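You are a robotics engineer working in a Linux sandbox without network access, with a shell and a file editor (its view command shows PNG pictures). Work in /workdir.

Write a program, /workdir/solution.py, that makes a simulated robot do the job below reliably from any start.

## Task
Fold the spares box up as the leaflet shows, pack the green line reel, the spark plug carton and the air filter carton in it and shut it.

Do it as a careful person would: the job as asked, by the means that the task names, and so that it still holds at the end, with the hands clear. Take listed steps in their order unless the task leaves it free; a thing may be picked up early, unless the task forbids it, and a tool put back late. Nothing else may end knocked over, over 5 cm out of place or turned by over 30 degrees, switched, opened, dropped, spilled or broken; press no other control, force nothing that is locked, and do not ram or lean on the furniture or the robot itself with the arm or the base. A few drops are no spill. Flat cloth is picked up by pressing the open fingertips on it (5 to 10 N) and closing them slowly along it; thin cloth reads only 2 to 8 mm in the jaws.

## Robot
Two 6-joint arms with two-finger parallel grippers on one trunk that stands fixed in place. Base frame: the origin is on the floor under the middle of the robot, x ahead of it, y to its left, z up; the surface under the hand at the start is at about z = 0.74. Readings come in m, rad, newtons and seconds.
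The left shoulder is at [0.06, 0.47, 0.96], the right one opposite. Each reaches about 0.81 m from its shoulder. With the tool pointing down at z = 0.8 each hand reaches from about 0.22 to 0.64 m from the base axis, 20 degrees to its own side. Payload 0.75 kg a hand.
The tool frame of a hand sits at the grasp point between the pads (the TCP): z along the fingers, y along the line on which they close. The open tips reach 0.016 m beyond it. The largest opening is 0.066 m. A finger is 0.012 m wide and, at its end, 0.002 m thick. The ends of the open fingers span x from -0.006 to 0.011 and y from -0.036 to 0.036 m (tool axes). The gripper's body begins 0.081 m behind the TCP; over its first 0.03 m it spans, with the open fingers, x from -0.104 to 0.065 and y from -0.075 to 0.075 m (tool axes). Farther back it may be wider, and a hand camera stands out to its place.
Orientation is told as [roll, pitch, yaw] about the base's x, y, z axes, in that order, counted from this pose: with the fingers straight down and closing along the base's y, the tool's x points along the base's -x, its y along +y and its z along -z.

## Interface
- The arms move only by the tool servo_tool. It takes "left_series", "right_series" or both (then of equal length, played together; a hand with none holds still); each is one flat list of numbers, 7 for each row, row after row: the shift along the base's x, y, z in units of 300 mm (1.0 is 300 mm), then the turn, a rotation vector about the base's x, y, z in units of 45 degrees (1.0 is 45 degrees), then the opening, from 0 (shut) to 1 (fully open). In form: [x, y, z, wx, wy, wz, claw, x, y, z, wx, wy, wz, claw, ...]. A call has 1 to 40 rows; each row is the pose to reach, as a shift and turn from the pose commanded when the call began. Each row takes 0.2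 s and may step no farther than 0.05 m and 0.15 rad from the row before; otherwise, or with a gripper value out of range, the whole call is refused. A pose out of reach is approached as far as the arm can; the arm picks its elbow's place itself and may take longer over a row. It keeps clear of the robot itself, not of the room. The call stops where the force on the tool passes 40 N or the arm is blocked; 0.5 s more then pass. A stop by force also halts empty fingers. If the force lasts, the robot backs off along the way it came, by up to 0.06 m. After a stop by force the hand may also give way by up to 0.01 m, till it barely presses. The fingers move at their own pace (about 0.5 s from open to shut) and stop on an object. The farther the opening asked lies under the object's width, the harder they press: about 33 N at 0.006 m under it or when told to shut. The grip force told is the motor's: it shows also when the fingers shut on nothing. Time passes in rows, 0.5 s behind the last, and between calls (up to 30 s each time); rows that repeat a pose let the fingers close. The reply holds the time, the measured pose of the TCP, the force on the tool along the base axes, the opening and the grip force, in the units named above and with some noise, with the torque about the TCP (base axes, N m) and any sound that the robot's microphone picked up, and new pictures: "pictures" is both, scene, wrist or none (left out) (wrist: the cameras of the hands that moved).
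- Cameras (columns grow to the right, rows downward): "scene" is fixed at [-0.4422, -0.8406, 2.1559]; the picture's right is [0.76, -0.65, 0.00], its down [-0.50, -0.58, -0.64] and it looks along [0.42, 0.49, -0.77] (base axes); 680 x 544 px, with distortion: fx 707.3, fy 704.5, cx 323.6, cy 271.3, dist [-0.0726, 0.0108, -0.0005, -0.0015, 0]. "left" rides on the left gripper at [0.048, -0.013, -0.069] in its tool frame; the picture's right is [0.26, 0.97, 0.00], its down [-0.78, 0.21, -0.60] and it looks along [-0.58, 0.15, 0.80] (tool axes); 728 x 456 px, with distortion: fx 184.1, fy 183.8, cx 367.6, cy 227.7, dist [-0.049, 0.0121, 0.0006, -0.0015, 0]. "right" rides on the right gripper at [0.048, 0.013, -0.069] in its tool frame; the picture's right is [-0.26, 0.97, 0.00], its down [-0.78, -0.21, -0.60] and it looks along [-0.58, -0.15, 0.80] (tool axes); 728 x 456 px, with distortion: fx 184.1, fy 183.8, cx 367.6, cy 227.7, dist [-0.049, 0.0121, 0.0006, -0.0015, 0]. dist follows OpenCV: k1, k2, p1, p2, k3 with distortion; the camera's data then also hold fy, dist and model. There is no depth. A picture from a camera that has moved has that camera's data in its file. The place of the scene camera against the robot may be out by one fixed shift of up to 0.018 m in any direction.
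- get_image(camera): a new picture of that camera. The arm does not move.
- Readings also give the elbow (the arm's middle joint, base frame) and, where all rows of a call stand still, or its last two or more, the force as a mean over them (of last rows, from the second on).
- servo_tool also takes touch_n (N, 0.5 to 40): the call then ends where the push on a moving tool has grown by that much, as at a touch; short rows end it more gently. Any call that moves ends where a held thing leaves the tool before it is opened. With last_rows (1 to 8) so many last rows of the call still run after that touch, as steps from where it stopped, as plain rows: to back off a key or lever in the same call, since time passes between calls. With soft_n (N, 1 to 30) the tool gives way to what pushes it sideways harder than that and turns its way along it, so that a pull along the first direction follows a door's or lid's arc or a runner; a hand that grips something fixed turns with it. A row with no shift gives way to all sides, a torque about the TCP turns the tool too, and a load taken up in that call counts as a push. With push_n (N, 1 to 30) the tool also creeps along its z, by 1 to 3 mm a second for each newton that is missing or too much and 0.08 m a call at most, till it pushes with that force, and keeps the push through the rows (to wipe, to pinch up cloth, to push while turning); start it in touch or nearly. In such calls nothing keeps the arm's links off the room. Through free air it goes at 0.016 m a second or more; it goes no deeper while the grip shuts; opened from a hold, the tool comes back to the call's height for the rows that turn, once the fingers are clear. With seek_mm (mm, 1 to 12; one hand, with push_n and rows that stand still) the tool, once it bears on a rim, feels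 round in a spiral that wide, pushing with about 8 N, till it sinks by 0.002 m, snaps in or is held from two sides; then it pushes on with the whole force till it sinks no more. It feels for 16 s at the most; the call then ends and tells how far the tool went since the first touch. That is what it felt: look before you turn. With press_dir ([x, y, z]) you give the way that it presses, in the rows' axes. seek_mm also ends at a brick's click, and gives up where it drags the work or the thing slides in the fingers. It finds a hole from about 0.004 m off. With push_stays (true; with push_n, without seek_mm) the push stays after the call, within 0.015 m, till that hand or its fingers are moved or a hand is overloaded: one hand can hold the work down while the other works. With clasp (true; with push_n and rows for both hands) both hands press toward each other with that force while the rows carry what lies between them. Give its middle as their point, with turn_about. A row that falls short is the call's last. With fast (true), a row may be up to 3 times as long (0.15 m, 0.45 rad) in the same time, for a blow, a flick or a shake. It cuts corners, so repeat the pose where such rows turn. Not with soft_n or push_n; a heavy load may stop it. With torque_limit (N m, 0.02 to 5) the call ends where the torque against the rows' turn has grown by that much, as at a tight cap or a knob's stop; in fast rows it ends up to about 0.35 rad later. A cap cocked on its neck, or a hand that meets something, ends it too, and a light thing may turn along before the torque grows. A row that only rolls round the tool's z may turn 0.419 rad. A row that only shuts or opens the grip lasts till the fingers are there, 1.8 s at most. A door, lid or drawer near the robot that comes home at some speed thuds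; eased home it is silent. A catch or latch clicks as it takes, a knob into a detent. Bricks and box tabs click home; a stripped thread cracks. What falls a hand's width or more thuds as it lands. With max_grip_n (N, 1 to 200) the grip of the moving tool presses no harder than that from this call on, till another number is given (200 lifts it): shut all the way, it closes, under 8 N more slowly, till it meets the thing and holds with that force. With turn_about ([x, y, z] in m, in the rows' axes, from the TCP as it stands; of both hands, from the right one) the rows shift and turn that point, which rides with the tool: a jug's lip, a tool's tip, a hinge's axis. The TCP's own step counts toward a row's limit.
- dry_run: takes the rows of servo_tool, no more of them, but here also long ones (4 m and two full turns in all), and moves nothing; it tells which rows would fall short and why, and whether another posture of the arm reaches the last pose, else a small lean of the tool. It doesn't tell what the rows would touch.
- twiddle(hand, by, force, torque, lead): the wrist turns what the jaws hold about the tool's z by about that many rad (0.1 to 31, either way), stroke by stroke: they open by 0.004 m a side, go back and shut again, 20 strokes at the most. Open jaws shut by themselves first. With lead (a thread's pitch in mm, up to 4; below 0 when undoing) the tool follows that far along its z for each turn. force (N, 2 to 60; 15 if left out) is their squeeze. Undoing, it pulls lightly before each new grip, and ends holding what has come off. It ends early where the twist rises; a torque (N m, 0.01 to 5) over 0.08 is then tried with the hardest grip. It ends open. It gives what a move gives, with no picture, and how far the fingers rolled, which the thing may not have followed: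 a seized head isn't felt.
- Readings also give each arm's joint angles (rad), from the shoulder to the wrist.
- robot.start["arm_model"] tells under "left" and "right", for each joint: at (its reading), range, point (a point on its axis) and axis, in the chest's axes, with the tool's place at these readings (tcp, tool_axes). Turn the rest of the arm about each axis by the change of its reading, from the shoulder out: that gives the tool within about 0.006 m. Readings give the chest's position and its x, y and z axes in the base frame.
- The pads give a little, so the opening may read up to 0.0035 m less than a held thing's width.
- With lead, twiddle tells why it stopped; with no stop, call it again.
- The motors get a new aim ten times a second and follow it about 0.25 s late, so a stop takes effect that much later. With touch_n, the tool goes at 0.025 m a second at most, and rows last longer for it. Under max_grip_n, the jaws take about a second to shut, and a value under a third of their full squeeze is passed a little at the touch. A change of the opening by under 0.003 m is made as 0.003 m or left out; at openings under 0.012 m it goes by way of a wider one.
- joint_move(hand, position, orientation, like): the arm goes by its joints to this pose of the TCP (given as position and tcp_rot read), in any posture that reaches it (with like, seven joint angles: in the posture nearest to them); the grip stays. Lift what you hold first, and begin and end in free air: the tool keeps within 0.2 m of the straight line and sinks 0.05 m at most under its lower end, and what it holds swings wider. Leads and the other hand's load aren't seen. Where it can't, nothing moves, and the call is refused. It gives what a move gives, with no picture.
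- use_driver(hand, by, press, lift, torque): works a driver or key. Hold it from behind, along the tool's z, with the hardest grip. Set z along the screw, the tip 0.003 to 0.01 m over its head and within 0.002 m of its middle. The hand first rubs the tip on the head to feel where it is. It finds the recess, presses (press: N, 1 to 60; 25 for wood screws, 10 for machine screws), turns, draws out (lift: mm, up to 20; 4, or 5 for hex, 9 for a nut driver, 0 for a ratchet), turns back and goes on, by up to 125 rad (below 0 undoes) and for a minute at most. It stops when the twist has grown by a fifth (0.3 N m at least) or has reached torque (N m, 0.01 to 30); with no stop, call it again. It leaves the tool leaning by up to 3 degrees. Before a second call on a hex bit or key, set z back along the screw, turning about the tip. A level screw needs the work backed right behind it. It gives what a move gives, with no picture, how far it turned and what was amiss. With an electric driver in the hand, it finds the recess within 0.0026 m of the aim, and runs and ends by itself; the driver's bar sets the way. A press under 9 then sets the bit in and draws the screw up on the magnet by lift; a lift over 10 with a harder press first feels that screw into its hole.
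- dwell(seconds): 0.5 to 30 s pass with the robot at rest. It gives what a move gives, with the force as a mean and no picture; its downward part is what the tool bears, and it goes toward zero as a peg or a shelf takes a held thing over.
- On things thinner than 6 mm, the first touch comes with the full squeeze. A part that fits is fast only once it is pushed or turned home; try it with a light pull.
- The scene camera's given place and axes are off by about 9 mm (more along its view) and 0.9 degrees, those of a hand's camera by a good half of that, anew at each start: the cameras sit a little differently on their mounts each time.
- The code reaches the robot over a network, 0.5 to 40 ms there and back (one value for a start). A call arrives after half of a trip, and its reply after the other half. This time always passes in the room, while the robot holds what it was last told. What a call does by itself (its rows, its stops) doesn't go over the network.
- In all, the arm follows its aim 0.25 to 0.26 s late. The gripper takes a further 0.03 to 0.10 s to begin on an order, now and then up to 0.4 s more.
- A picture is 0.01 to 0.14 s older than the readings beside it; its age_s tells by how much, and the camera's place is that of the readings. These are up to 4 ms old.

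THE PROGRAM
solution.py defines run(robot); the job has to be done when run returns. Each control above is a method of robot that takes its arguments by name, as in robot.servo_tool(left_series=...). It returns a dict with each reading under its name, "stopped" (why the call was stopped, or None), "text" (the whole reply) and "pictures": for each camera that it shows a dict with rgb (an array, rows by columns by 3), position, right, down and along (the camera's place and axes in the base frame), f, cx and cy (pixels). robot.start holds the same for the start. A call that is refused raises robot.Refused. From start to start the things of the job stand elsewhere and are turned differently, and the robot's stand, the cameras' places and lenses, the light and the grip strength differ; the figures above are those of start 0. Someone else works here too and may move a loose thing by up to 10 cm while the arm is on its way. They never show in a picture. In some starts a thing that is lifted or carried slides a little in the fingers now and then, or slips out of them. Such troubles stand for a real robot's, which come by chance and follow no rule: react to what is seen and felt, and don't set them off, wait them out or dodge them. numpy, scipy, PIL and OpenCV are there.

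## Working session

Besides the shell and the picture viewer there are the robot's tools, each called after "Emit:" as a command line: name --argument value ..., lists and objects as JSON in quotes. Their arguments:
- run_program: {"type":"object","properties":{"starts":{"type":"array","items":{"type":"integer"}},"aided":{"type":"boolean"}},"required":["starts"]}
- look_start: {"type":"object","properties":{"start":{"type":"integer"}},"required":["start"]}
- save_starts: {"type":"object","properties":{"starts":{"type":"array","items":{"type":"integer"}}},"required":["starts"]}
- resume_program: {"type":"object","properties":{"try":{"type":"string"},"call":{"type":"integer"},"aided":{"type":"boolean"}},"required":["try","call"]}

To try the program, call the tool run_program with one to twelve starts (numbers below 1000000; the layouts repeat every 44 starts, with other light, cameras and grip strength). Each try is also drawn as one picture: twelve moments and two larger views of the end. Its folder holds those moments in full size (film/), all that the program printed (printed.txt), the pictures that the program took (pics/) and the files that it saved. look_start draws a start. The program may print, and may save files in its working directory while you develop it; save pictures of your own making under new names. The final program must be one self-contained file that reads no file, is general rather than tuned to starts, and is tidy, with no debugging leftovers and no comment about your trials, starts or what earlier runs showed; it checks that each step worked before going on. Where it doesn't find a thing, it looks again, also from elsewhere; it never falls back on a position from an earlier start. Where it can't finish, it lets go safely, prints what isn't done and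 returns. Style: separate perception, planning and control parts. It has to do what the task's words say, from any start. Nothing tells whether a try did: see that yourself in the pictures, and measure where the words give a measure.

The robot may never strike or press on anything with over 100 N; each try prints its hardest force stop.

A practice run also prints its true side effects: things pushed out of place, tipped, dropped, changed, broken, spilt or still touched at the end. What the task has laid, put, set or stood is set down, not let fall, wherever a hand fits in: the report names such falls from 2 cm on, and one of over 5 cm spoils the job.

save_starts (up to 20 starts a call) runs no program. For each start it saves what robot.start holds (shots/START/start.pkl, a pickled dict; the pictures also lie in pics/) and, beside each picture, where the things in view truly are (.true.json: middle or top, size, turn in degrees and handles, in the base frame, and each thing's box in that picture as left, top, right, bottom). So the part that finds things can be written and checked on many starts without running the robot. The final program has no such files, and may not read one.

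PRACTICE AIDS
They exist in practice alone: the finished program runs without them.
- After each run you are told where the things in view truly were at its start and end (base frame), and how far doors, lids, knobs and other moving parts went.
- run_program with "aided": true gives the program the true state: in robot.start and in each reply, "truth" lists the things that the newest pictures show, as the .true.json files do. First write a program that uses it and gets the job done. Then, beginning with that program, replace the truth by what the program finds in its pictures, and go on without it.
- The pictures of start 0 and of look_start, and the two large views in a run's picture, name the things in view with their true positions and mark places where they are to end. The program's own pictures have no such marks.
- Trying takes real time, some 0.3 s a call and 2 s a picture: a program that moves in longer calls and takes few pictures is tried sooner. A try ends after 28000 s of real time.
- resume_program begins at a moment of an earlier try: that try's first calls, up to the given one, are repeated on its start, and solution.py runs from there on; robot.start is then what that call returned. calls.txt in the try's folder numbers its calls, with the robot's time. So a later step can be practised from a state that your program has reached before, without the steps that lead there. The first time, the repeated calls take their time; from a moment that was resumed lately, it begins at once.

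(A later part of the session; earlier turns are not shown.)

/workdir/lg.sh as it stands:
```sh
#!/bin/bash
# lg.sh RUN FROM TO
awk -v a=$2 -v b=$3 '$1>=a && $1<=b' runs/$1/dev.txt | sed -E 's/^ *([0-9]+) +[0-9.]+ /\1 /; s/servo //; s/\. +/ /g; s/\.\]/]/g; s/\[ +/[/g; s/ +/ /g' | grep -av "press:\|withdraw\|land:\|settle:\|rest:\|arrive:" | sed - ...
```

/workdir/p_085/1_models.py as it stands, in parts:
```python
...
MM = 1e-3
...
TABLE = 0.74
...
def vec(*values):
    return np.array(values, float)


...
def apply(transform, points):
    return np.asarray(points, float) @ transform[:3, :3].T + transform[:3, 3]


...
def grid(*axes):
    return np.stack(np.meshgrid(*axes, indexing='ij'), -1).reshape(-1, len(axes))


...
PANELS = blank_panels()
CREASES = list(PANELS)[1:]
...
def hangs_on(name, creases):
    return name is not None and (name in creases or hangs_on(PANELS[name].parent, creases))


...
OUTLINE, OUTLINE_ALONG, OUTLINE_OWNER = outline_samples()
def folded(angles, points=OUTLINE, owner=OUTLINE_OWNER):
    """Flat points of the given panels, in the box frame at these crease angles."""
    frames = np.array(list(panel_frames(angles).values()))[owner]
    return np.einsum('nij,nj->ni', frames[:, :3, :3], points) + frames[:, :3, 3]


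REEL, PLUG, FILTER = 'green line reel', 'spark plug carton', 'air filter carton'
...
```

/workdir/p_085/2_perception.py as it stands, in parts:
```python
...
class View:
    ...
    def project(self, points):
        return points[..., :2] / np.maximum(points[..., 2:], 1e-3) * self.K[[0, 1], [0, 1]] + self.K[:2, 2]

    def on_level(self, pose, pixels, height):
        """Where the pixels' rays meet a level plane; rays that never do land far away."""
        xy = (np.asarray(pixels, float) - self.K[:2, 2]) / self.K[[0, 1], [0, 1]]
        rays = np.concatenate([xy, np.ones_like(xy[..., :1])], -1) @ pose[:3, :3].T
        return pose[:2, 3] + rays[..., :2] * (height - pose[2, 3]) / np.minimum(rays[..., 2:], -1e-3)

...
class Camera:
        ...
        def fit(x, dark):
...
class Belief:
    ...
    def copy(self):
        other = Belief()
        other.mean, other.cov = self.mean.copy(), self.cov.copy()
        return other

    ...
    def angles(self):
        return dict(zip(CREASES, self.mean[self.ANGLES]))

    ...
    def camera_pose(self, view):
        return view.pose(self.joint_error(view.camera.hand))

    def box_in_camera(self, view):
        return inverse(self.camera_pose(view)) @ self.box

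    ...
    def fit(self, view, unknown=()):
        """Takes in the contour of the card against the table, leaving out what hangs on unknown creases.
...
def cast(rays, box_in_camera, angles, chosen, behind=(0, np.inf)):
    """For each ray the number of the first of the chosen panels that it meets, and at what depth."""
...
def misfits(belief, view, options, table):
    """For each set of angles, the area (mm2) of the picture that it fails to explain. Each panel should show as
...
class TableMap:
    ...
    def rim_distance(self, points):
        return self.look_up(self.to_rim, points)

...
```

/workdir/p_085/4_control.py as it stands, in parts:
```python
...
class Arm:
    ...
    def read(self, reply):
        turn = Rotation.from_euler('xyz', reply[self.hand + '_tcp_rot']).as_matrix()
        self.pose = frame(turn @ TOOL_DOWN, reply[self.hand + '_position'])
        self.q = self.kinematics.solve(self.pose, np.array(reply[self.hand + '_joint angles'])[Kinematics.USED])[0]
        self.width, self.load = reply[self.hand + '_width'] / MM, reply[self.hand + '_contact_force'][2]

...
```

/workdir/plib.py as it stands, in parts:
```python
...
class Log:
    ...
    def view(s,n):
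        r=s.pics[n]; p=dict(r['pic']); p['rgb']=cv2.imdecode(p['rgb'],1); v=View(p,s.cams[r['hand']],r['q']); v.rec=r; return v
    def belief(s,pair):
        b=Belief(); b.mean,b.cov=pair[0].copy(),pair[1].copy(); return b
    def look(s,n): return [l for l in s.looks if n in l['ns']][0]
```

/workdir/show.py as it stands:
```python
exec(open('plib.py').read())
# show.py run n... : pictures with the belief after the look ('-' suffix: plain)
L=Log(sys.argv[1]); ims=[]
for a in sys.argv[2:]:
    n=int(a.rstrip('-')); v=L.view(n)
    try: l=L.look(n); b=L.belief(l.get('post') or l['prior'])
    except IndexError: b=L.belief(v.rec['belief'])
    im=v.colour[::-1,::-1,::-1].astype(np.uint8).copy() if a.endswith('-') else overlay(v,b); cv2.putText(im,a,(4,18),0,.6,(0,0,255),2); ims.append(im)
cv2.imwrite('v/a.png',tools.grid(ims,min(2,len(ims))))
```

View /workdir/v/a.png

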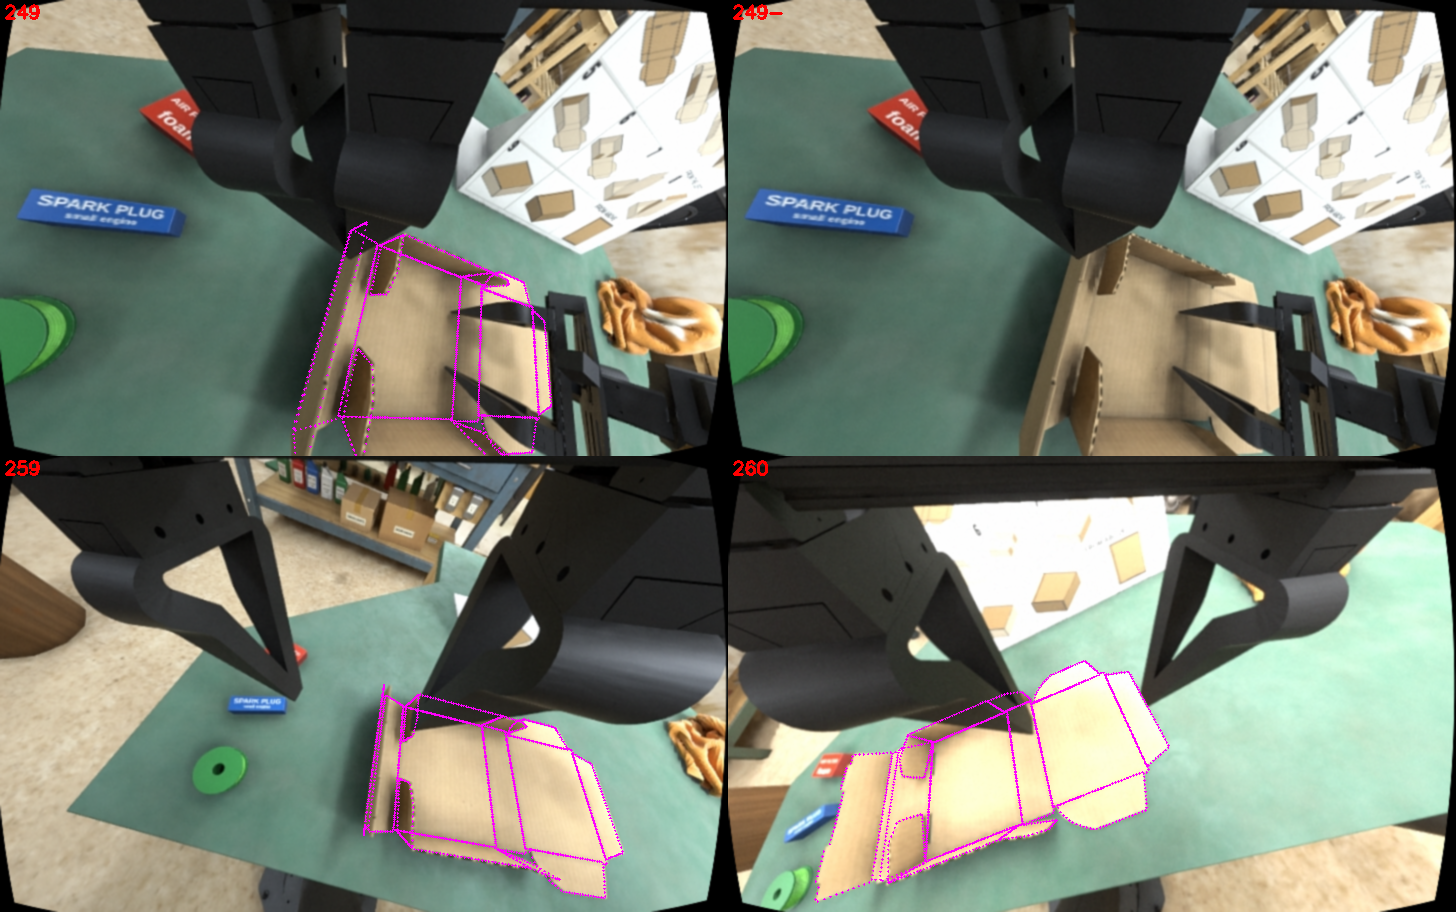

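```bash
cd /workdir && ls runs | tail -22 | tr '\n' ' '; cat > t40.py <<'E'
exec(open('plib.py').read())
# logged looks with outcomes: perceived vs true
for run in sys.argv[1:]:
  for d in sorted(glob.glob('runs/%s*'%run)):
    try: L=Log(d[5:])
    except Exception as e: print(d,e); continue
    for l in L.looks:
        if 'post' not in l: print(d[5:],l['ns'],'LOST'); continue
        b=L.belief(l['post']); names=list(l['outcomes'][0]) if l['outcomes'] else []
        bad=[k for k in l['fresh'] if abs(b.angles[k]-l['ang'][k])>(7 if k in names else 12)]
        if any(k in names for k in bad): print(d[5:],l['ns'],l['task'][-14:],len(l['outcomes']),' '.join('%s %.0f/%.0f'%(k,b.angles[k],l['ang'][k]) for k in bad))
E
python3 t40.py 080 081 083 084 086
```

```text
080_start11 080_start14 080_start2 080_start20 080_start36 080_start4 081_start2 082_start2 083_start4 084_start2 085_start17 085_start20 085_start24 085_start29 085_start36 085_start9 086_start17 086_start20 086_start24 086_start29 086_start36 086_start9 080_s2x [230] ding the front 34 top 3/22 inner 21/4
080_s2x [248, 249] ding the front 34 front 19/7 inner 68/6 top 19/81
080_s2x [275, 276] ding the front 34 front 20/8 inner 68/10 top 19/77
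080_s2x [300, 301] ding the front 34 front 16/8 inner 69/18 top 36/86
080_start11 [332, 333] ding the front 34 top 90/80 inner 90/99
080_start11 [482]  the near wing 35 near wing 9/0
080_start11 [520, 521]  the near wing 43 near wing 120/101
080_start11 [574, 575] lding the back 100 lid 49/28 back 33/46
080_start14 [446, 447]  the near wing 43 near wing 114/101
080_start2 [230] ding the front 34 top 3/22 inner 21/4
080_start2 [248, 249] ding the front 34 front 19/7 inner 68/6 top 19/81
080_start2 [275, 276] ding the front 34 front 20/8 inner 68/10 top 19/77
080_start2 [300, 301] ding the front 34 front 16/8 inner 69/18 top 36/86
080_start4 [229] ding the front 34 inner 28/36
080_start4 [436, 437]  the near wing 43 near wing 119/100
080_start4 [588, 589] utting the box 55 flap 59/-2 lid 39/54
081_start2 [231] ding the front 19 inner 15/23
081_start2 [247] ding the front 32 inner 58/49
083_start4 [589, 590] utting the box 55 flap 58/84 lid 88/95
084_start2 [239, 240] ding the front 52 inner 20/4 top 6/22
084_start2 [263] ding the front 40 inner 55/39 top 5/23
086_start17 [283] ding the front 19 inner 21/28
086_start17 [559, 560] lding the back 100 lid 53/28 back 31/47
086_start20 [234] ding the front 19 inner 16/25
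086_start20 [296, 297] e far back ear 48 far back ear 123/92
086_start20 [379, 380]  the near wing 43 near wing 114/97
086_start20 [398] lding the flap 35 flap 28/41 far back ear 122/92 near wing 114/97
086_start20 [433, 434] lding the back 100 back 37/46 far back ear 123/92 near wing 114/97
086_start24 [249] ding the front 40 front 19/31 inner 4/49 top 63/5
086_start24 [259, 260] ding the front 52 inner 38/49
086_start24 [270] ding the front 40 front 20/30 inner 4/49 top 64/5
086_start24 [280, 281] ding the front 52 inner 37/49
086_start24 [291] ding the front 40 front 20/30 inner 4/49 top 64/5
086_start24 [301, 302] ding the front 52 inner 38/49
086_start24 [312] ding the front 40 front 20/30 inner 4/49 top 64/5
086_start29 [237] ding the front 19 inner 15/25
086_start29 [249] ding the front 40 top 65/3 front 23/32 inner 5/49
086_start29 [257, 258] ding the front 52 inner 41/49
086_start29 [268] ding the front 40 top 20/3 front 21/32 inner 69/49
086_start29 [404]  the near wing 35 near wing 11/2
086_start29 [451, 452]  the near wing 43 near wing 117/100
086_start29 [481, 482] lding the flap 43 flap 38/66 near wing 119/100
086_start29 [489, 490] lding the flap 43 flap 39/66 near wing 119/100
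086_start36 [255] ding the front 19 top 10/2
086_start36 [267] ding the front 40 inner 36/48
086_start36 [403]  the near wing 35 near wing 11/0
086_start36 [653, 654] utting the box 55 far front ear 77/90 flap 68/85 lid 87/95 top 100/86
086_start9 [273, 274] ding the front 52 inner 12/4
086_start9 [301, 302] ding the front 52 inner 10/2
086_start9 [322] ding the front 19 inner 12/5
086_start9 [334] ding the front 40 top 20/9 front 21/34 inner 69/45
086_start9 [359, 360] ding the front 52 top 90/83
```

```bash
cd /workdir && python3 show.py 086_start29 481 482 451 452 404 404- && cp v/a.png v/b.png && python3 show.py 086_start17 559 560 559- 560-
```

```text
(no output)
```

View /workdir/v/b.png

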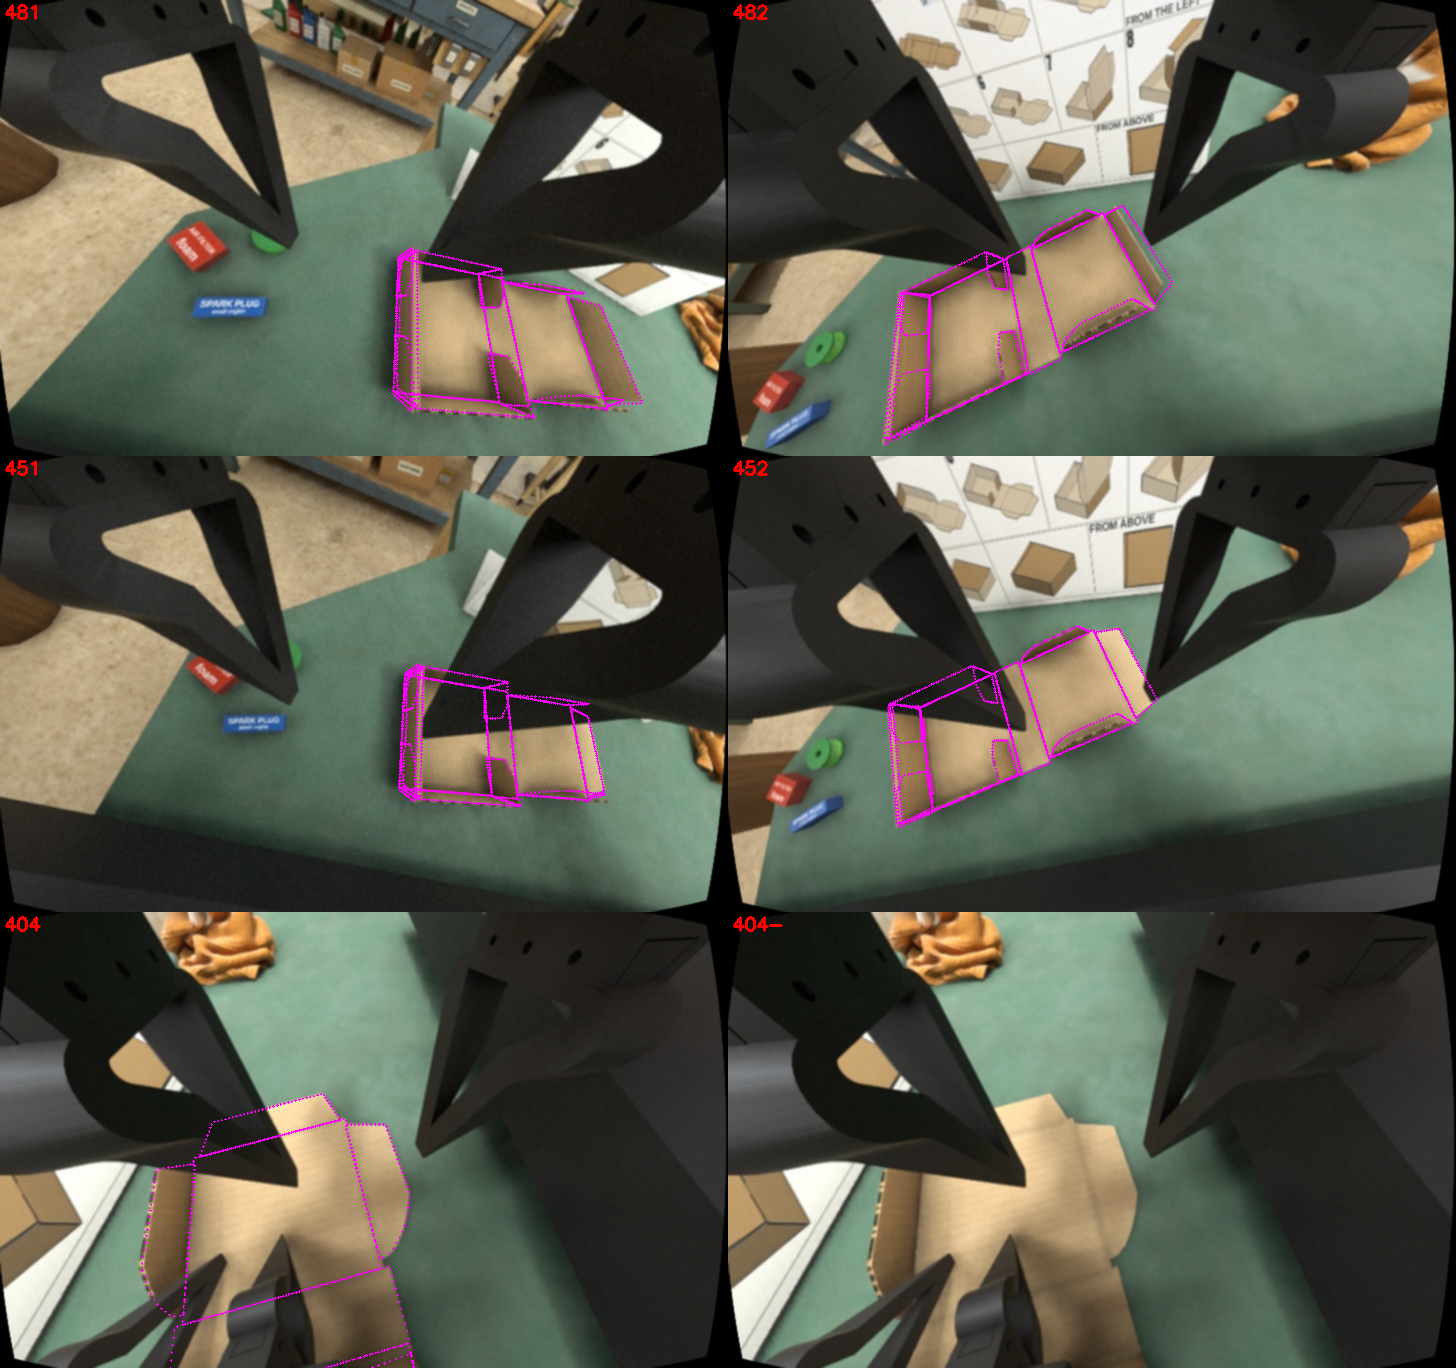

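View /workdir/v/a.png

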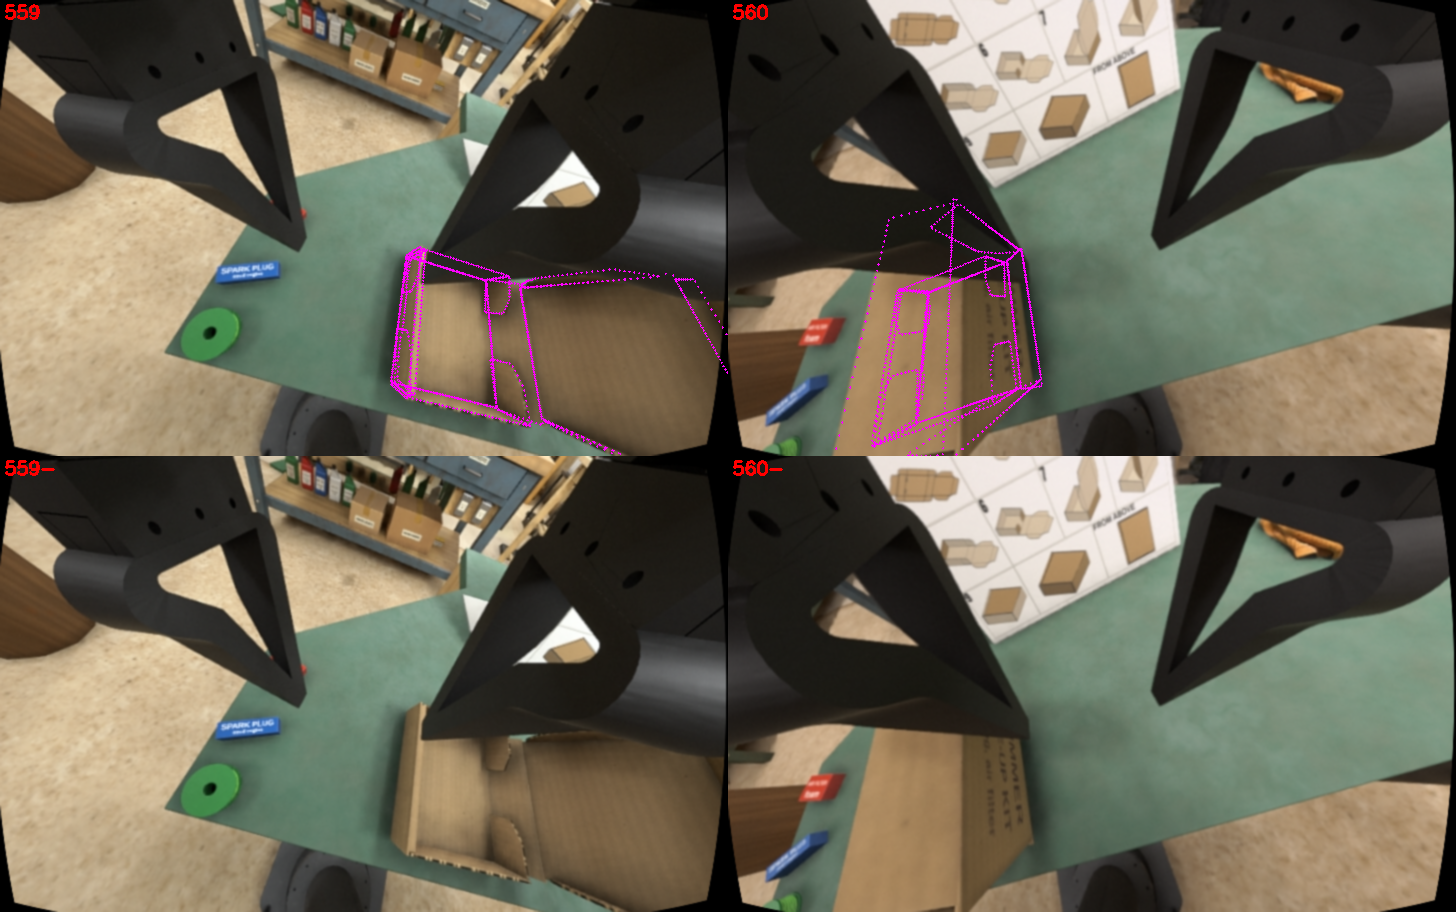

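```bash
cd /workdir && cat > t41.py <<'E'
exec(open('plib.py').read())
def probe_of(L,l,views):
    p=L.belief(l['prior'])
    for v in views: p.fit(v,unknown=l['outcomes'][0])
    return p
if __name__=='__main__':
  for run,n in (('086_start29',481),('086_start29',451),('086_start29',404),('086_start20',296),('086_start17',559),('086_start24',249),('086_start29',268)):
    L=Log(run); l=L.look(n); views=[L.view(k) for k in l['ns']]; p=probe_of(L,l,views); O=l['outcomes']
    truth={k:l['ang'][k] for k in O[0]}
    A=np.array([misfits(p,v,O+[truth],L.table) for v in views]); S=A.sum(0); order=np.argsort(S[:-1])[:4]
    print(run,n,l['more'],'truth',np.round(list(truth.values())),np.round(A[:,-1]),'first',np.round(A[:,0]),[(np.round(list(O[i].values())),np.round(A[:,i])) for i in order])
E
python3 t41.py | sed 's/array//g'
```

```text
086_start29 481 ((350,), {}) truth [66.] [18114.  2504.] first [18147.  2494.] [(([39]), ([15770.,  3693.])), (([36]), ([15913.,  3820.])), (([84]), ([16052.,  3701.])), (([42]), ([16207.,  3553.]))]
086_start29 451 ((350,), {}) truth [100.] [4941. 1630.] first [4644. 1727.] [(([117]), ([4307., 1536.])), (([120]), ([4388., 1549.])), (([123]), ([4506., 1584.])), (([114]), ([4615., 1563.]))]
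086_start29 404 ((0,), {}) truth [2.] [1734.] first [1747.] [(([12]), ([1711.])), (([10]), ([1714.])), (([8]), ([1721.])), (([14]), ([1723.]))]
086_start20 296 ((350,), {}) truth [92.] [6563. 4541.] first [6551. 4545.] [(([123]), ([5775., 4948.])), (([120]), ([5877., 4949.])), (([117]), ([5958., 4942.])), (([96]), ([6505., 4460.]))]
086_start17 559 ((350,), {}) truth [47. 28.] [51617. 16637.] first [51360. 18417.] [(([32, 54]), ([49849., 19111.])), (([44, 35]), ([51360., 18417.])), (([24, 60]), ([49049., 20784.])), (([32, 48]), ([50147., 19752.]))]
086_start24 249 ((0,), {}) truth [31.  5. 49.] [7625.] first [9403.] [(([20, 65,  5]), ([7854.])), (([30,  5, 55]), ([7935.])), (([10, 20, 69]), ([8001.])), (([30,  5, 35]), ([8299.]))]
086_start29 268 ((0,), {}) truth [32.  3. 49.] [9807.] first [11058.] [(([20, 20, 69]), ([9117.])), (([20,  5, 55]), ([9224.])), (([20, 65,  5]), ([9224.])), (([10, 65,  5]), ([9265.]))]
```

```bash
cd /workdir && cat > t42.py <<'E'
exec(open('plib.py').read())
from multiprocessing import Pool
cv2.setNumThreads(1)
def terms(belief, view, options, table):
    moving = np.array([hangs_on(name, options[0]) for name in PANELS])
    box, options = belief.box_in_camera(view), [{**belief.angles, **option} for option in options]
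    reached = apply(box, np.concatenate([folded(angles)[moving[OUTLINE_OWNER]] for angles in options]))
    first, last = np.clip(np.percentile(view.project(reached), (0, 100), 0) + [[-8], [8]], 0, vec(*view.size[::-1]) - 1)
    axes=[np.arange(a, b, 1.5) for a, b in zip(first, last)]; shape=tuple(map(len,axes))
    if min(shape)<3: return np.zeros((len(options),9)),0,0
    pixels = grid(*axes).astype(int); at=(pixels[:,1],pixels[:,0])
    evidence, shade = view.evidence[at], np.log(view.light[at] + 15)
    over_table = table.rim_distance(view.on_level(belief.camera_pose(view), pixels, TABLE)) > 0.01
    rays = np.c_[(pixels - view.K[:2, 2]) / view.K[[0, 1], [0, 1]], np.ones(len(pixels))]
    logs=np.log(view.colour+15); g=np.hypot(cv2.Sobel(logs,-1,1,0),cv2.Sobel(logs,-1,0,1)).max(-1)/8
    known=cv2.erode(cv2.morphologyEx((view.evidence!=0).astype(np.uint8),cv2.MORPH_CLOSE,np.ones((5,5))),np.ones((3,3)))[at]>0
    E=[cv2.dilate(np.minimum(g/g0,1),np.ones((2,2)))[at] for g0 in (0.03,0.06,0.12)]
    fixed, out = cast(rays, box, belief.angles, ~moving), []
    names=list(PANELS)
    for angles in options:
        numbers = cast(rays, box, angles, moving, fixed)[0] + np.zeros(len(rays), int)
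        sh=0; mv=0
        for number in np.unique(numbers[(numbers > 0) & (evidence > 0)]):
            on = (numbers == number) & (evidence > 0)
            sh+=np.minimum(((shade[on] - np.median(shade[on])) / 0.25) ** 2, 0.8).sum(); mv+=on.sum()*moving[number - 1]
        sheet=[0,1]
        for k,name in enumerate(CREASES,2): sheet.append(sheet[names.index(PANELS[name].parent)+1] if abs(angles[name])<20 else k)
        m=np.array(sheet)[numbers].reshape(shape); B=np.zeros(shape,bool); B[:-1]|=m[1:]!=m[:-1]; B[:,:-1]|=m[:,1:]!=m[:,:-1]; B=B.ravel()&known
        out.append([((numbers>0)&(evidence<0)).sum(),((numbers==0)&(evidence>0)&over_table).sum(),((numbers==0)&(evidence>0)&~over_table).sum(),sh,mv,B.sum()]+[e[B].sum() for e in E])
    c=reached.mean(0)
    return np.array(out,float),(1.5*np.linalg.norm(c)/view.K[0,0]/MM)**2,(1.5*c[2]/view.K[0,0]/MM)**2
def work(run):
    L=Log(run); R=[]
    for l in L.looks:
        O=l['outcomes']
        if not O: continue
        views=[L.view(k) for k in l['ns']]; p=L.belief(l['prior'])
        for v in views: p.fit(v,unknown=O[0])
        T=[terms(p,v,O,L.table) for v in views]; truth={k:l['ang'][k] for k in O[0]}
        moving = np.array([hangs_on(name, O[0]) for name in PANELS])[OUTLINE_OWNER]
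        ref=folded({**p.angles,**truth})[moving]
        err=np.array([np.linalg.norm(folded({**p.angles,**o})[moving]-ref,axis=1).max()*1000 for o in O])
        R.append(dict(run=run,ns=l['ns'],task=l['task'],O=O,truth=truth,T=T,err=err,credit=l['more'][0][0] if l['more'][0] else 0,fresh=set(O[0])<=l['fresh']))
    return R
if __name__=='__main__':
    runs=[d[5:] for p in sys.argv[1:] for d in sorted(glob.glob('runs/%s*start*'%p))]
    with Pool(2) as P: R=sum(P.map(work,runs,1),[])
    pickle.dump(R,open('/tmp/terms.pkl','wb')); print(len(R))
E
time OMP_NUM_THREADS=1 OPENBLAS_NUM_THREADS=1 python3 t42.py 080 081 083 084 086
```

```text
233
real	1m8.389s
user	2m4.679s
sys	0m0.991s
```

```bash
cd /workdir && cat > t43.py <<'E'
import pickle,numpy as np,itertools
np.set_printoptions(precision=1,suppress=True,linewidth=200)
R=[r for r in pickle.load(open('/tmp/terms.pkl','rb')) if r['fresh']]
def cost(r,w,mode):
    c=sum((T@w)*{0:s1,1:s2,2:2.}[mode] for T,s1,s2 in r['T']); return c
def score(w,mode,credit,show=False):
    bad=0; tot=0
    for r in R:
        c=cost(r,w,mode).copy(); c[0]-=credit*(r['credit']>0); i=np.argmin(c); e=r['err'][i]-r['err'].min()
        lim=12 if 'back' in r['O'][0] else 5
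        bad+=e>lim; tot+=min(e/lim,3)
        if show and e>lim: print('  ',r['run'],r['ns'],r['task'][-12:],np.round(list(r['O'][i].values())),np.round(list(r['truth'].values())),'err %.0f'%e,'margin %.0f'%(c[np.argmin(r['err'])]-c[i]))
    return bad,round(tot,1)
if __name__=='__main__':
    print('now',score(np.array([1,1,.3,1,.08,0,0,0,0]),0,350,True))
    res=[]
    for mode in (1,2):
      for sh in (0,.15,.4,1):
        for k in (6,7,8):
          for we in (0,1,2,4,8):
            for base in (.3,.5,.7):
              for credit in (0,100):
                w=np.array([1,1,.3,sh,.08*sh,we*base,0,0,0.]); w[k]=-we
                res.append((score(w,mode,credit)[::-1],mode,sh,k,we,base,credit))
    res.sort()
    for x in res[:14]: print(x)
    _,mode,sh,k,we,base,credit=res[0]; w=np.array([1,1,.3,sh,.08*sh,we*base,0,0,0.]); w[k]=-we; score(w,mode,credit,True)
E
python3 t43.py
```

```text
   080_start11 [458] he near wing [8] [0.] err 5 margin 27
   080_start11 [474] he near wing [8] [0.] err 5 margin 40
   080_start11 [482] he near wing [10] [0.] err 6 margin 57
   080_start11 [520, 521] he near wing [120] [101.] err 12 margin 456
   080_start14 [446, 447] he near wing [114] [101.] err 8 margin 463
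   080_start4 [436, 437] he near wing [117] [100.] err 10 margin 1414
   080_start4 [588, 589] ting the box [54 36] [52. 54.] err 37 margin 11637
   080_start4 [594, 595] ting the box [54 60] [52. 54.] err 18 margin 497
   080_start4 [627, 628] ting the box [54 60] [52. 57.] err 14 margin 275
   086_start17 [559, 560] ing the back [32 54] [47. 28.] err 20 margin 1940
   086_start20 [296, 297] far back ear [123] [92.] err 27 margin 24
   086_start20 [379, 380] he near wing [114] [97.] err 11 margin 748
   086_start20 [398] ing the flap [28] [41.] err 8 margin 234
   086_start20 [433, 434] ing the back [32 30] [46. 29.] err 39 margin 300
   086_start24 [115] the far side [22] [15.] err 5 margin 372
   086_start24 [259, 260] ng the front [30  5 35] [31.  5. 49.] err 8 margin 2681
   086_start24 [280, 281] ng the front [30  5 35] [30.  5. 49.] err 8 margin 2851
   086_start24 [301, 302] ng the front [30  5 35] [30.  5. 49.] err 7 margin 2647
   086_start29 [249] ng the front [20 65  5] [32.  3. 49.] err 6 margin 3
   086_start29 [268] ng the front [20 20 69] [32.  3. 49.] err 15 margin 461
   086_start29 [404] he near wing [12] [2.] err 6 margin 25
   086_start29 [451, 452] he near wing [117] [100.] err 11 margin 643
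   086_start29 [481, 482] ing the flap [39] [66.] err 17 margin 1149
   086_start29 [489, 490] ing the flap [39] [66.] err 17 margin 1000
   086_start29 [509, 510] ing the flap [93] [84.] err 6 margin 1371
   086_start36 [255] ng the front [ 0. 11. 25.] [-0.  2. 23.] err 9 margin 435
   086_start36 [403] he near wing [12] [0.] err 8 margin 27
   086_start9 [334] ng the front [20 20 69] [34.  9. 45.] err 13 margin 359
now (np.int64(28), np.float64(90.0))
((np.float64(60.2), np.int64(15)), 2, 1, 8, 2, 0.3, 100)
((np.float64(60.3), np.int64(16)), 2, 1, 7, 4, 0.5, 100)
((np.float64(61.8), np.int64(17)), 2, 1, 8, 4, 0.3, 100)
((np.float64(62.9), np.int64(15)), 2, 1, 8, 2, 0.5, 100)
((np.float64(63.0), np.int64(18)), 2, 0.4, 8, 2, 0.7, 100)
((np.float64(63.5), np.int64(18)), 2, 0.4, 8, 2, 0.5, 100)
((np.float64(64.5), np.int64(20)), 2, 0.4, 8, 2, 0.3, 100)
((np.float64(64.9), np.int64(20)), 2, 1, 7, 2, 0.5, 100)
((np.float64(64.9), np.int64(20)), 2, 1, 7, 4, 0.3, 100)
((np.float64(65.4), np.int64(19)), 2, 1, 8, 1, 0.3, 100)
((np.float64(65.5), np.int64(19)), 2, 1, 8, 1, 0.5, 100)
((np.float64(65.7), np.int64(16)), 1, 1, 7, 4, 0.5, 100)
((np.float64(65.7), np.int64(17)), 1, 1, 8, 4, 0.3, 100)
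((np.float64(66.3), np.int64(19)), 2, 1, 8, 1, 0.7, 100)
   080_start4 [436, 437] he near wing [117] [100.] err 10 margin 375
   080_start4 [588, 589] ting the box [54 42] [52. 54.] err 21 margin 3954
   080_start4 [627, 628] ting the box [54 60] [52. 57.] err 14 margin 167
   081_start2 [231] ng the front [0. 0. 0.] [ 0.  3. 23.] err 19 margin 19
   086_start20 [398] ing the flap [30] [41.] err 7 margin 382
   086_start24 [115] the far side [22] [15.] err 5 margin 731
   086_start24 [280, 281] ng the front [30  5 35] [30.  5. 49.] err 8 margin 925
   086_start24 [301, 302] ng the front [30  5 35] [30.  5. 49.] err 7 margin 982
   086_start29 [257, 258] ng the front [30  5 35] [32.  3. 49.] err 9 margin 694
   086_start29 [268] ng the front [20 20 69] [32.  3. 49.] err 15 margin 467
   086_start29 [404] he near wing [12] [2.] err 6 margin 38
   086_start36 [255] ng the front [ 0. 11. 25.] [-0.  2. 23.] err 9 margin 680
   086_start36 [403] he near wing [12] [0.] err 8 margin 23
   086_start9 [322] ng the front [ 0.  4. 10.] [8. 8. 5.] err 6 margin 1158
   086_start9 [334] ng the front [20 20 69] [34.  9. 45.] err 13 margin 563
```

```bash
cd /workdir && cat > t44.py <<'E'
from t43 import *
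w=np.array([1,1,.3,1,.08,.6,0,0,-2]); 
from collections import defaultdict
G=defaultdict(list)
for r in R:
    c=cost(r,w,2); i=np.argmin(c)
    kind=(r['task'][-12:],'check' if r['credit'] else 'n%d'%len(r['O']))
    G[kind].append('%s>%s:%.0f'%('/'.join('%.0f'%x for x in list(r['truth'].values())[:(3 if 'front' in r['truth'] else 2 if 'back' in r['truth'] else 1)]),'/'.join('%.0f'%x for x in list(r['O'][i].values())[:(3 if 'front' in r['truth'] else 2 if 'back' in r['truth'] else 1)]),c[0]-c[i]))
for k,v in sorted(G.items()): print(k,' '.join(v))
E
python3 t44.py
```

```text
('ar front ear', 'check') 85>86:0 87>87:4 87>84:4 87>86:0 87>86:0 86>86:0 86>86:0 87>87:9 85>84:26 87>86:0 86>86:0 87>87:4 85>86:0 87>87:4 86>86:0 87>86:0 86>86:0 86>87:9 86>86:0 87>87:3
('ear back ear', 'check') 94>99:69 94>99:103 94>96:97 94>96:67 94>96:40 94>96:73 93>96:74 94>96:71
('far back ear', 'check') 93>96:139 93>96:101 92>96:51 92>96:27 92>96:69 92>96:29 91>93:0 92>96:60
('he near side', 'n35') 39>44:2686 44>44:2599 12>16:158 6>0:0 37>40:1963 31>30:254 10>12:110 37>38:1617 40>38:1485 36>40:1935 37>36:1167
('he near wing', 'check') 101>99:196 101>105:364 100>117:296 95>90:30 97>96:8 4>6:3335 100>99:89 0>0:3053 101>105:202 97>96:44
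('he near wing', 'n35') 0>6:37 0>4:1 0>2:19 0>6:55 10>14:189 37>38:523 38>38:709 33>36:346 36>40:392 2>12:54 40>42:660 0>12:23 42>46:778 35>36:537
('he near wing', 'n43') 0>0:2918 4>6:3293 0>3:3210 0>0:3108
('ing the back', 'check') 46/28>40/36:1969 47/32>48/30:1484 45/31>44/35:0 47/28>32/54:39 46/29>40/36:5459 47/30>48/30:722 47/31>48/30:295 46/30>48/30:74
('ing the flap', 'check') 65>63:36 65>63:48 59>57:430 66>60:57 72>75:135 66>63:16 84>87:1209 68>65:0 66>63:23
('ing the flap', 'n35') 44>44:1689 35>36:808 38>38:1264 38>38:1049 41>30:407 43>42:1550 44>44:1532 44>44:1763
('ing the flap', 'n43') 66>63:20
('ng the front', 'check') 89/80/99>90/90/90:0 89/87/92>90/90/90:0 89/88/91>90/90/90:0 89/93/86>90/90/90:0 89/89/90>90/90/90:0 89/90/89>90/90/90:0 89/92/87>90/90/90:0 89/89/90>90/90/90:0 89/88/92>90/90/90:0 89/83/96>90/90/90:0
('ng the front', 'n19') 0/3/23>0/0/0:0 -0/5/28>0/9/21:987 0/1/25>0/6/15:407 -0/4/26>0/10/23:841 -0/1/25>0/5/13:617 -0/2/23>0/11/25:838 5/8/5>0/4/10:591 8/8/5>0/4/10:760
('ng the front', 'n32') 32/6/49>30/5/58:3046
('ng the front', 'n34') 0/-0/-0>0/0/0:8965 0/-0/-0>0/0/0:8789 0/-0/-0>0/0/0:8997 0/3/30>3/3/27:1306 0/2/36>3/3/30:2022 0/0/24>3/2/21:12335 -0/22/4>0/2/21:493 7/81/6>20/20/69:6508 8/77/10>20/20/69:7098 8/86/18>20/40/72:5224 -0/1/36>3/3/27:1904 0/0/32>3/2/21:10991 0/-2/18>3/1/12:11825
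('ng the front', 'n40') 33/23/39>36/5/55:0 34/6/48>30/5/55:247 34/4/49>30/5/55:504 31/5/49>30/5/55:1791 30/5/49>20/65/5:2211 30/5/49>20/65/5:2101 30/5/49>20/65/5:2369 32/3/49>30/5/55:1015 32/3/49>20/20/69:2472 28/4/48>30/5/35:1910 34/9/45>20/20/69:1894
('ng the front', 'n52') 0/22/4>0/9/21:11406 31/5/49>36/5/35:9263 30/5/49>30/5/35:9346 30/5/49>30/5/35:9461 32/3/49>30/5/35:9436 4/6/4>0/7/17:11318 3/5/2>0/5/13:11107
('the far side', 'n35') 25>26:2023 23>26:1856 24>28:2125 24>20:1291 37>32:3409 25>28:1955 17>16:867 23>24:1539 15>22:1347 17>20:1313 20>20:1041 15>20:935
('the far wing', 'check') 101>96:140 97>94:0 100>96:117 92>90:144 96>93:48 98>95:0 95>93:24 99>95:0
('the far wing', 'n35') 24>24:569 20>18:394 25>28:619 7>8:57 37>34:1200 22>18:281 28>26:611 24>22:352 23>18:306
('ting the box', 'check') 87/95>90/90:0 87/95>90/90:0 52/54>54/42:36531 52/57>54/54:36941 52/57>54/54:37660 52/57>54/60:36708 87/95>90/90:0 87/95>90/90:0 53/56>54/54:28905 87/87>90/84:1722 88/95>90/90:0 87/95>90/90:0
('ting the box', 'n55') 46/28>45/36:19861 46/32>45/36:36879 45/31>45/36:27575 52/54>54/54:36286 52/57>54/60:36336 52/57>54/60:36211 45/31>45/36:27588 46/28>45/36:20131 47/30>45/36:27758 53/56>54/54:29133 47/31>45/36:29214 46/30>45/36:16186
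```

```bash
cd /workdir && ./lg.sh 086_start9 244 264; ./lg.sh 086_start9 280 291; ./lg.sh 086_start9 308 334
```

```text
246 look l (0.359, 0.005, 5.0, 0) err [-1.8 4.7 -0.3] 
250 crease_front:1859>flick:1824 l n3 w65.8 F[-2 3 2] tip[0 135 7] 
251 crease_front:1859>flick:1824 l n2 w66.0 F[-3 3 5] tip[2 134 6] 
252 crease_front:1859>flick:1826 l n10 w66.0 F[-3 16 -0] tip[2 132 6] r n10 w59.8 F[1 -9 15] tip[1 -51 5] 
253 crease_front:1859>flick:1829 l n14 w66.0 F[1 5 -2] tip[-3 101 47] front=20 top=23 inner=16
254 crease_front:1859>flick:1830 l n6 w65.8 F[0 0 -2] tip[2 133 70] r n6 w59.8 F[2 4 22] tip[1 -51 5] front=5 top=8 inner=5
256 look l (0.359, 0.003, 4.0, 0) err [-1.9 5.4 0.5] front 3/5 top 5/8 inner 11/5
258 look l (0.359, 0.003, 4.0, 0) err [-1.2 4.6 0.5] top 4/8 inner 11/5
262 roll_front:1875>crease_front:1863 l n9 w29.9 F[-2 2 3] tip[2 136 20] front=2 top=6 inner=4
263 crease_front:1864>set_fingers:1505 l n3 w0.0 F[-3 3 2] tip[2 135 18] front=4
263 TROUBLE ding the front 0 the inner wall is not between the fingers fold:1801>roll_front:1875>crease_front:1865
263 front@236 39s 0.359 0.003 4 front=4 top=6 inner=4
284 look l (0.361, 0.006, 4.0, 0) err [-2.5 5 0.2] top 2/6 inner 11/4
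286 look l (0.361, 0.006, 4.0, 0) err [-2.2 4.5 0.2] top 2/6 inner 11/4
290 roll_front:1875>crease_front:1863 l n9 w31.3 F[-7 16 11] tip[7 151 11] front=-0 top=0 inner=-0
291 crease_front:1864>set_fingers:1505 l n3 w0.0 F[-2 1 3] tip[1 135 15] front=4 top=5 inner=2
291 TROUBLE ding the front 1 the inner wall is not between the fingers fold:1801>roll_front:1875>crease_front:1865
291 front@270 27s 0.362 0.003 3 
312 look l (0.364, 0.006, 3.0, 0) err [-2.8 5.2 0.5] top 2/5 inner 8/2 FFE 89/86
316 crease_front:1859>flick:1824 l n5 w66.0 F[-1 3 2] tip[0 135 7] 
317 crease_front:1859>flick:1824 l n2 w66.0 F[-6 8 10] tip[0 134 5] 
318 crease_front:1859>flick:1826 l n10 w66.0 F[-2 14 2] tip[-1 128 6] r n10 w59.8 F[2 -8 14] tip[-1 -50 5] front=-0 top=9 inner=6
319 crease_front:1859>flick:1829 l n11 w66.0 F[1 2 -3] tip[-6 92 35] front=26 top=21 inner=14
320 crease_front:1859>flick:1830 l n6 w66.0 F[0 0 -2] tip[1 133 70] r n6 w59.8 F[1 2 21] tip[-1 -50 5] front=8 top=8 inner=5
322 look l (0.364, 0.005, 3.0, 0) err [-2.6 4.8 0.5] front 6/8 top 6/8 inner 12/5 FS 86/83 FFE 89/86
324 look l (0.363, 0.005, 3.0, 0) err [-1.4 4.4 0.6] top 5/8 inner 12/5 FFE 89/86
328 roll_front:1875>crease_front:1863 l n9 w29.9 F[-2 2 3] tip[1 137 21] front=10
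329 crease_front:1864>set_fingers:1505 l n3 w2.1 F[-1 2 4] tip[1 134 22] top=19 inner=17
330 roll_front:1875>crease_front:1866 l n39 w2.1 F[-3 11 3] tip[1 86 62] front=65 top=10 inner=34
331 dwell nt:1875>crease_front:1867>dwell:1432 
332 roll_front:1875>crease_front:1868 l n9 w34.0 F[0 0 -3] tip[-2 108 96] front=34 inner=45
334 look l (0.363, 0.005, 4.0, 0) err [0.5 -5.3 0.1] front 21/34 top 20/9 inner 69/45 FFE 89/86
334 off [1 -5 0] inner 69/45
```

```bash
cd /workdir && ./lg.sh 086_start20 485 584 | cut -c1-150; python3 - <<'E'
exec(open('plib.py').read())
L=Log('086_start20')
for n,r in L.pics.items():
    if 480<n<590 and FILTER in r['things']: x=r['things'][FILTER]; print(n,r['hand'][0],x['centre'],x['yaw'],end='; ')
E
```

```text
485 look lr (0.352, 0.01, 6.0, 0) err [-1.6 -0.5 0 ] front 86/89 top 99/91 inner 91/88 back 37/46 lid 36/29 FBE 123/92 NFE 86/90 NW 116/97
485 spark plug car@462 33s 0.352 0.010 6 
485 == packing the air filter carton 0
488 look lr (0.352, 0.01, 6.0, 0) err [-1.7 -0.6 0 ] front 86/89 top 99/91 back 37/46 lid 36/29 FBE 123/92 NFE 86/90 NW 117/97
489 park:1732>carry:1693 l n18 w66.0 F[1 -0 1] tip[49 231 94] 
491 carry:1697>seek:1672 l n15 w66.0 F[0 -0 -2] tip[-1 193 200] 
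493 carry:1697>seek:1672 l n4 w66.0 F[-4 2 -1] tip[110 181 198] 
495 carry:1697>seek:1672 l n7 w66.0 F[2 -5 -0] tip[-68 116 198] 
497 park:1732>carry:1702 l n15 w66.0 F[-2 -0 1] tip[48 231 91] 
498 park:1732>carry:1693 l n1 w66.0 F[4 -2 -2] tip[58 252 92] 
500 carry:1697>seek:1672 l n16 w66.0 F[0 -0 -2] tip[-0 192 199] 
502 carry:1697>seek:1672 l n4 w66.0 F[-4 3 -0] tip[106 180 195] 
504 carry:1697>seek:1672 l n7 w66.0 F[3 -4 0] tip[-67 119 199] 
506 park:1732>carry:1693 l n16 w66.0 F[0 -0 2] tip[58 253 35] 
509 carry:1706>pick_up:1713 l n3 w62.0 F[-1 1 2] tip[55 255 4] 
510 pick_up:1714>set_fingers:1505 l n6 w37.2 F[-2 1 2] tip[55 255 3] 
511 carry:1707>put_down:1720 l n3 w37.2 F[-0 0 -3] tip[59 253 41] 
515 carry:1707>put_down:1724 l n2 w37.2 F[1 -1 1] tip[57 254 18] 
516 carry:1707>put_down:1725 l n4 w37.2 F[-0 -0 1] tip[57 255 4] 
517 put_down:1728>set_fingers:1505 l n3 w48.0 F[1 1 1] tip[57 255 3] 
518 carry:1707>put_down:1729 l n6 w48.0 F[-0 -0 -3] tip[56 254 90] 
521 look lr (0.352, 0.01, 6.0, 0) err [-1.8 -0.6 0 ] front 86/89 top 100/91 back 37/46 lid 36/29 FBE 123/92 NFE 86/90 NW 118/97
522 park:1732>carry:1693 l n17 w66.0 F[1 -0 2] tip[49 231 92] 
524 carry:1697>seek:1672 l n15 w66.0 F[1 0 -2] tip[0 192 198] 
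526 carry:1697>seek:1672 l n4 w66.0 F[-4 3 -1] tip[108 180 196] 
528 carry:1697>seek:1672 l n7 w66.0 F[2 -5 1] tip[-69 120 198] 
530 park:1732>carry:1702 l n15 w66.0 F[0 -1 1] tip[52 233 91] 
531 park:1732>carry:1693 l n1 w66.0 F[4 -1 -2] tip[60 251 88] 
533 carry:1697>seek:1672 l n15 w66.0 F[-0 1 -3] tip[-1 193 201] 
535 carry:1697>seek:1672 l n4 w66.0 F[-5 2 -0] tip[109 180 199] 
537 carry:1697>seek:1672 l n7 w66.0 F[2 -4 -0] tip[-68 119 199] 
539 park:1732>carry:1693 l n16 w66.0 F[-1 0 1] tip[57 253 35] 
542 carry:1706>pick_up:1713 l n3 w62.0 F[-1 -0 2] tip[57 253 3] 
543 pick_up:1714>set_fingers:1505 l n6 w37.2 F[-1 0 4] tip[57 253 2] 
544 carry:1707>put_down:1720 l n3 w37.2 F[3 -2 -3] tip[61 253 39] 
547 carry:1707>put_down:1724 l n2 w37.2 F[0 -1 1] tip[57 256 18] 
548 carry:1707>put_down:1725 l n4 w37.2 F[0 1 2] tip[56 255 4] 
549 put_down:1728>set_fingers:1505 l n3 w48.0 F[-0 -1 2] tip[55 255 3] 
550 carry:1707>put_down:1729 l n6 w48.0 F[-0 -0 -3] tip[55 253 93] 
553 look lr (0.352, 0.01, 6.0, 0) err [-1.9 -0.6 0 ] front 86/89 top 100/91 back 38/46 lid 36/29 FBE 123/92 NFE 86/90 NW 118/97
554 park:1732>carry:1693 l n16 w66.0 F[0 -1 2] tip[45 234 90] 
556 carry:1697>seek:1672 l n14 w66.0 F[1 -1 -2] tip[2 193 201] 
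558 carry:1697>seek:1672 l n4 w66.0 F[-4 3 -1] tip[109 181 198] 
560 carry:1697>seek:1672 l n7 w66.0 F[2 -4 -1] tip[-70 118 198] 
562 park:1732>carry:1702 l n14 w66.0 F[-1 -0 2] tip[48 235 89] 
563 park:1732>carry:1693 l n2 w66.0 F[4 -2 -2] tip[58 253 90] 
565 carry:1697>seek:1672 l n16 w66.0 F[-0 -1 -2] tip[-1 194 200] 
567 carry:1697>seek:1672 l n4 w66.0 F[-4 4 -1] tip[110 181 195] 
569 carry:1697>seek:1672 l n7 w66.0 F[3 -4 -0] tip[-67 119 201] 
571 park:1732>carry:1693 l n15 w66.0 F[-0 0 2] tip[58 254 35] 
575 carry:1706>pick_up:1713 l n3 w62.0 F[0 -0 2] tip[58 255 7] 
576 pick_up:1714>set_fingers:1505 l n6 w37.2 F[1 -1 2] tip[56 256 4] 
577 carry:1707>put_down:1720 l n3 w37.2 F[3 -0 -2] tip[57 255 40] 
581 carry:1707>put_down:1724 l n2 w37.2 F[-1 0 1] tip[56 256 16] 
582 carry:1707>put_down:1725 l n4 w37.2 F[-2 1 6] tip[56 255 5] 
583 put_down:1728>set_fingers:1505 l n3 w48.0 F[-1 1 1] tip[55 255 2] 
584 carry:1707>put_down:1729 l n6 w48.0 F[0 0 -3] tip[56 254 88] 
584 TROUBLE filter carton 0 the air filter carton is not in the box pack:1940
584 air filter car@485 141s 0.352 0.010 6 
484 l [0.378, 0.266, 0.748] -83.0; 485 r [0.378, 0.266, 0.748] -83.0; 487 l [0.378, 0.266, 0.748] -83.0; 488 r [0.378, 0.266, 0.748] -83.0; 490 l [0.378, 0.266, 0.748] -83.0; 492 l [0.378, 0.266, 0.748] -83.0; 494 l [0.378, 0.266, 0.748] -83.0; 496 l [0.378, 0.266, 0.748] -83.0; 499 l [0.378, 0.266, 0.748] -83.0; 501 l [0.378, 0.266, 0.748] -83.0; 503 l [0.378, 0.266, 0.748] -83.0; 505 l [0.378, 0.266, 0.748] -83.0; 507 l [0.378, 0.266, 0.748] -83.0; 520 l [0.38, 0.266, 0.748] -85.0; 521 r [0.38, 0.266, 0.748] -85.0; 523 l [0.38, 0.266, 0.748] -85.0; 525 l [0.38, 0.266, 0.748] -85.0; 527 l [0.38, 0.266, 0.748] -85.0; 529 l [0.38, 0.266, 0.748] -85.0; 532 l [0.38, 0.266, 0.748] -85.0; 534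 l [0.38, 0.266, 0.748] -85.0; 536 l [0.38, 0.266, 0.748] -85.0; 538 l [0.38, 0.266, 0.748] -85.0; 540 l [0.38, 0.266, 0.748] -85.0; 552 l [0.379, 0.268, 0.748] -87.0; 553 r [0.379, 0.268, 0.748] -87.0; 555 l [0.379, 0.268, 0.748] -87.0; 557 l [0.379, 0.268, 0.748] -87.0; 559 l [0.379, 0.268, 0.748] -87.0; 561 l [0.379, 0.268, 0.748] -87.0; 564 l [0.379, 0.268, 0.748] -87.0; 566 l [0.379, 0.268, 0.748] -87.0; 568 l [0.379, 0.268, 0.748] -87.0; 570 l [0.379, 0.268, 0.748] -87.0; 572 l [0.379, 0.268, 0.748] -87.0; 
```

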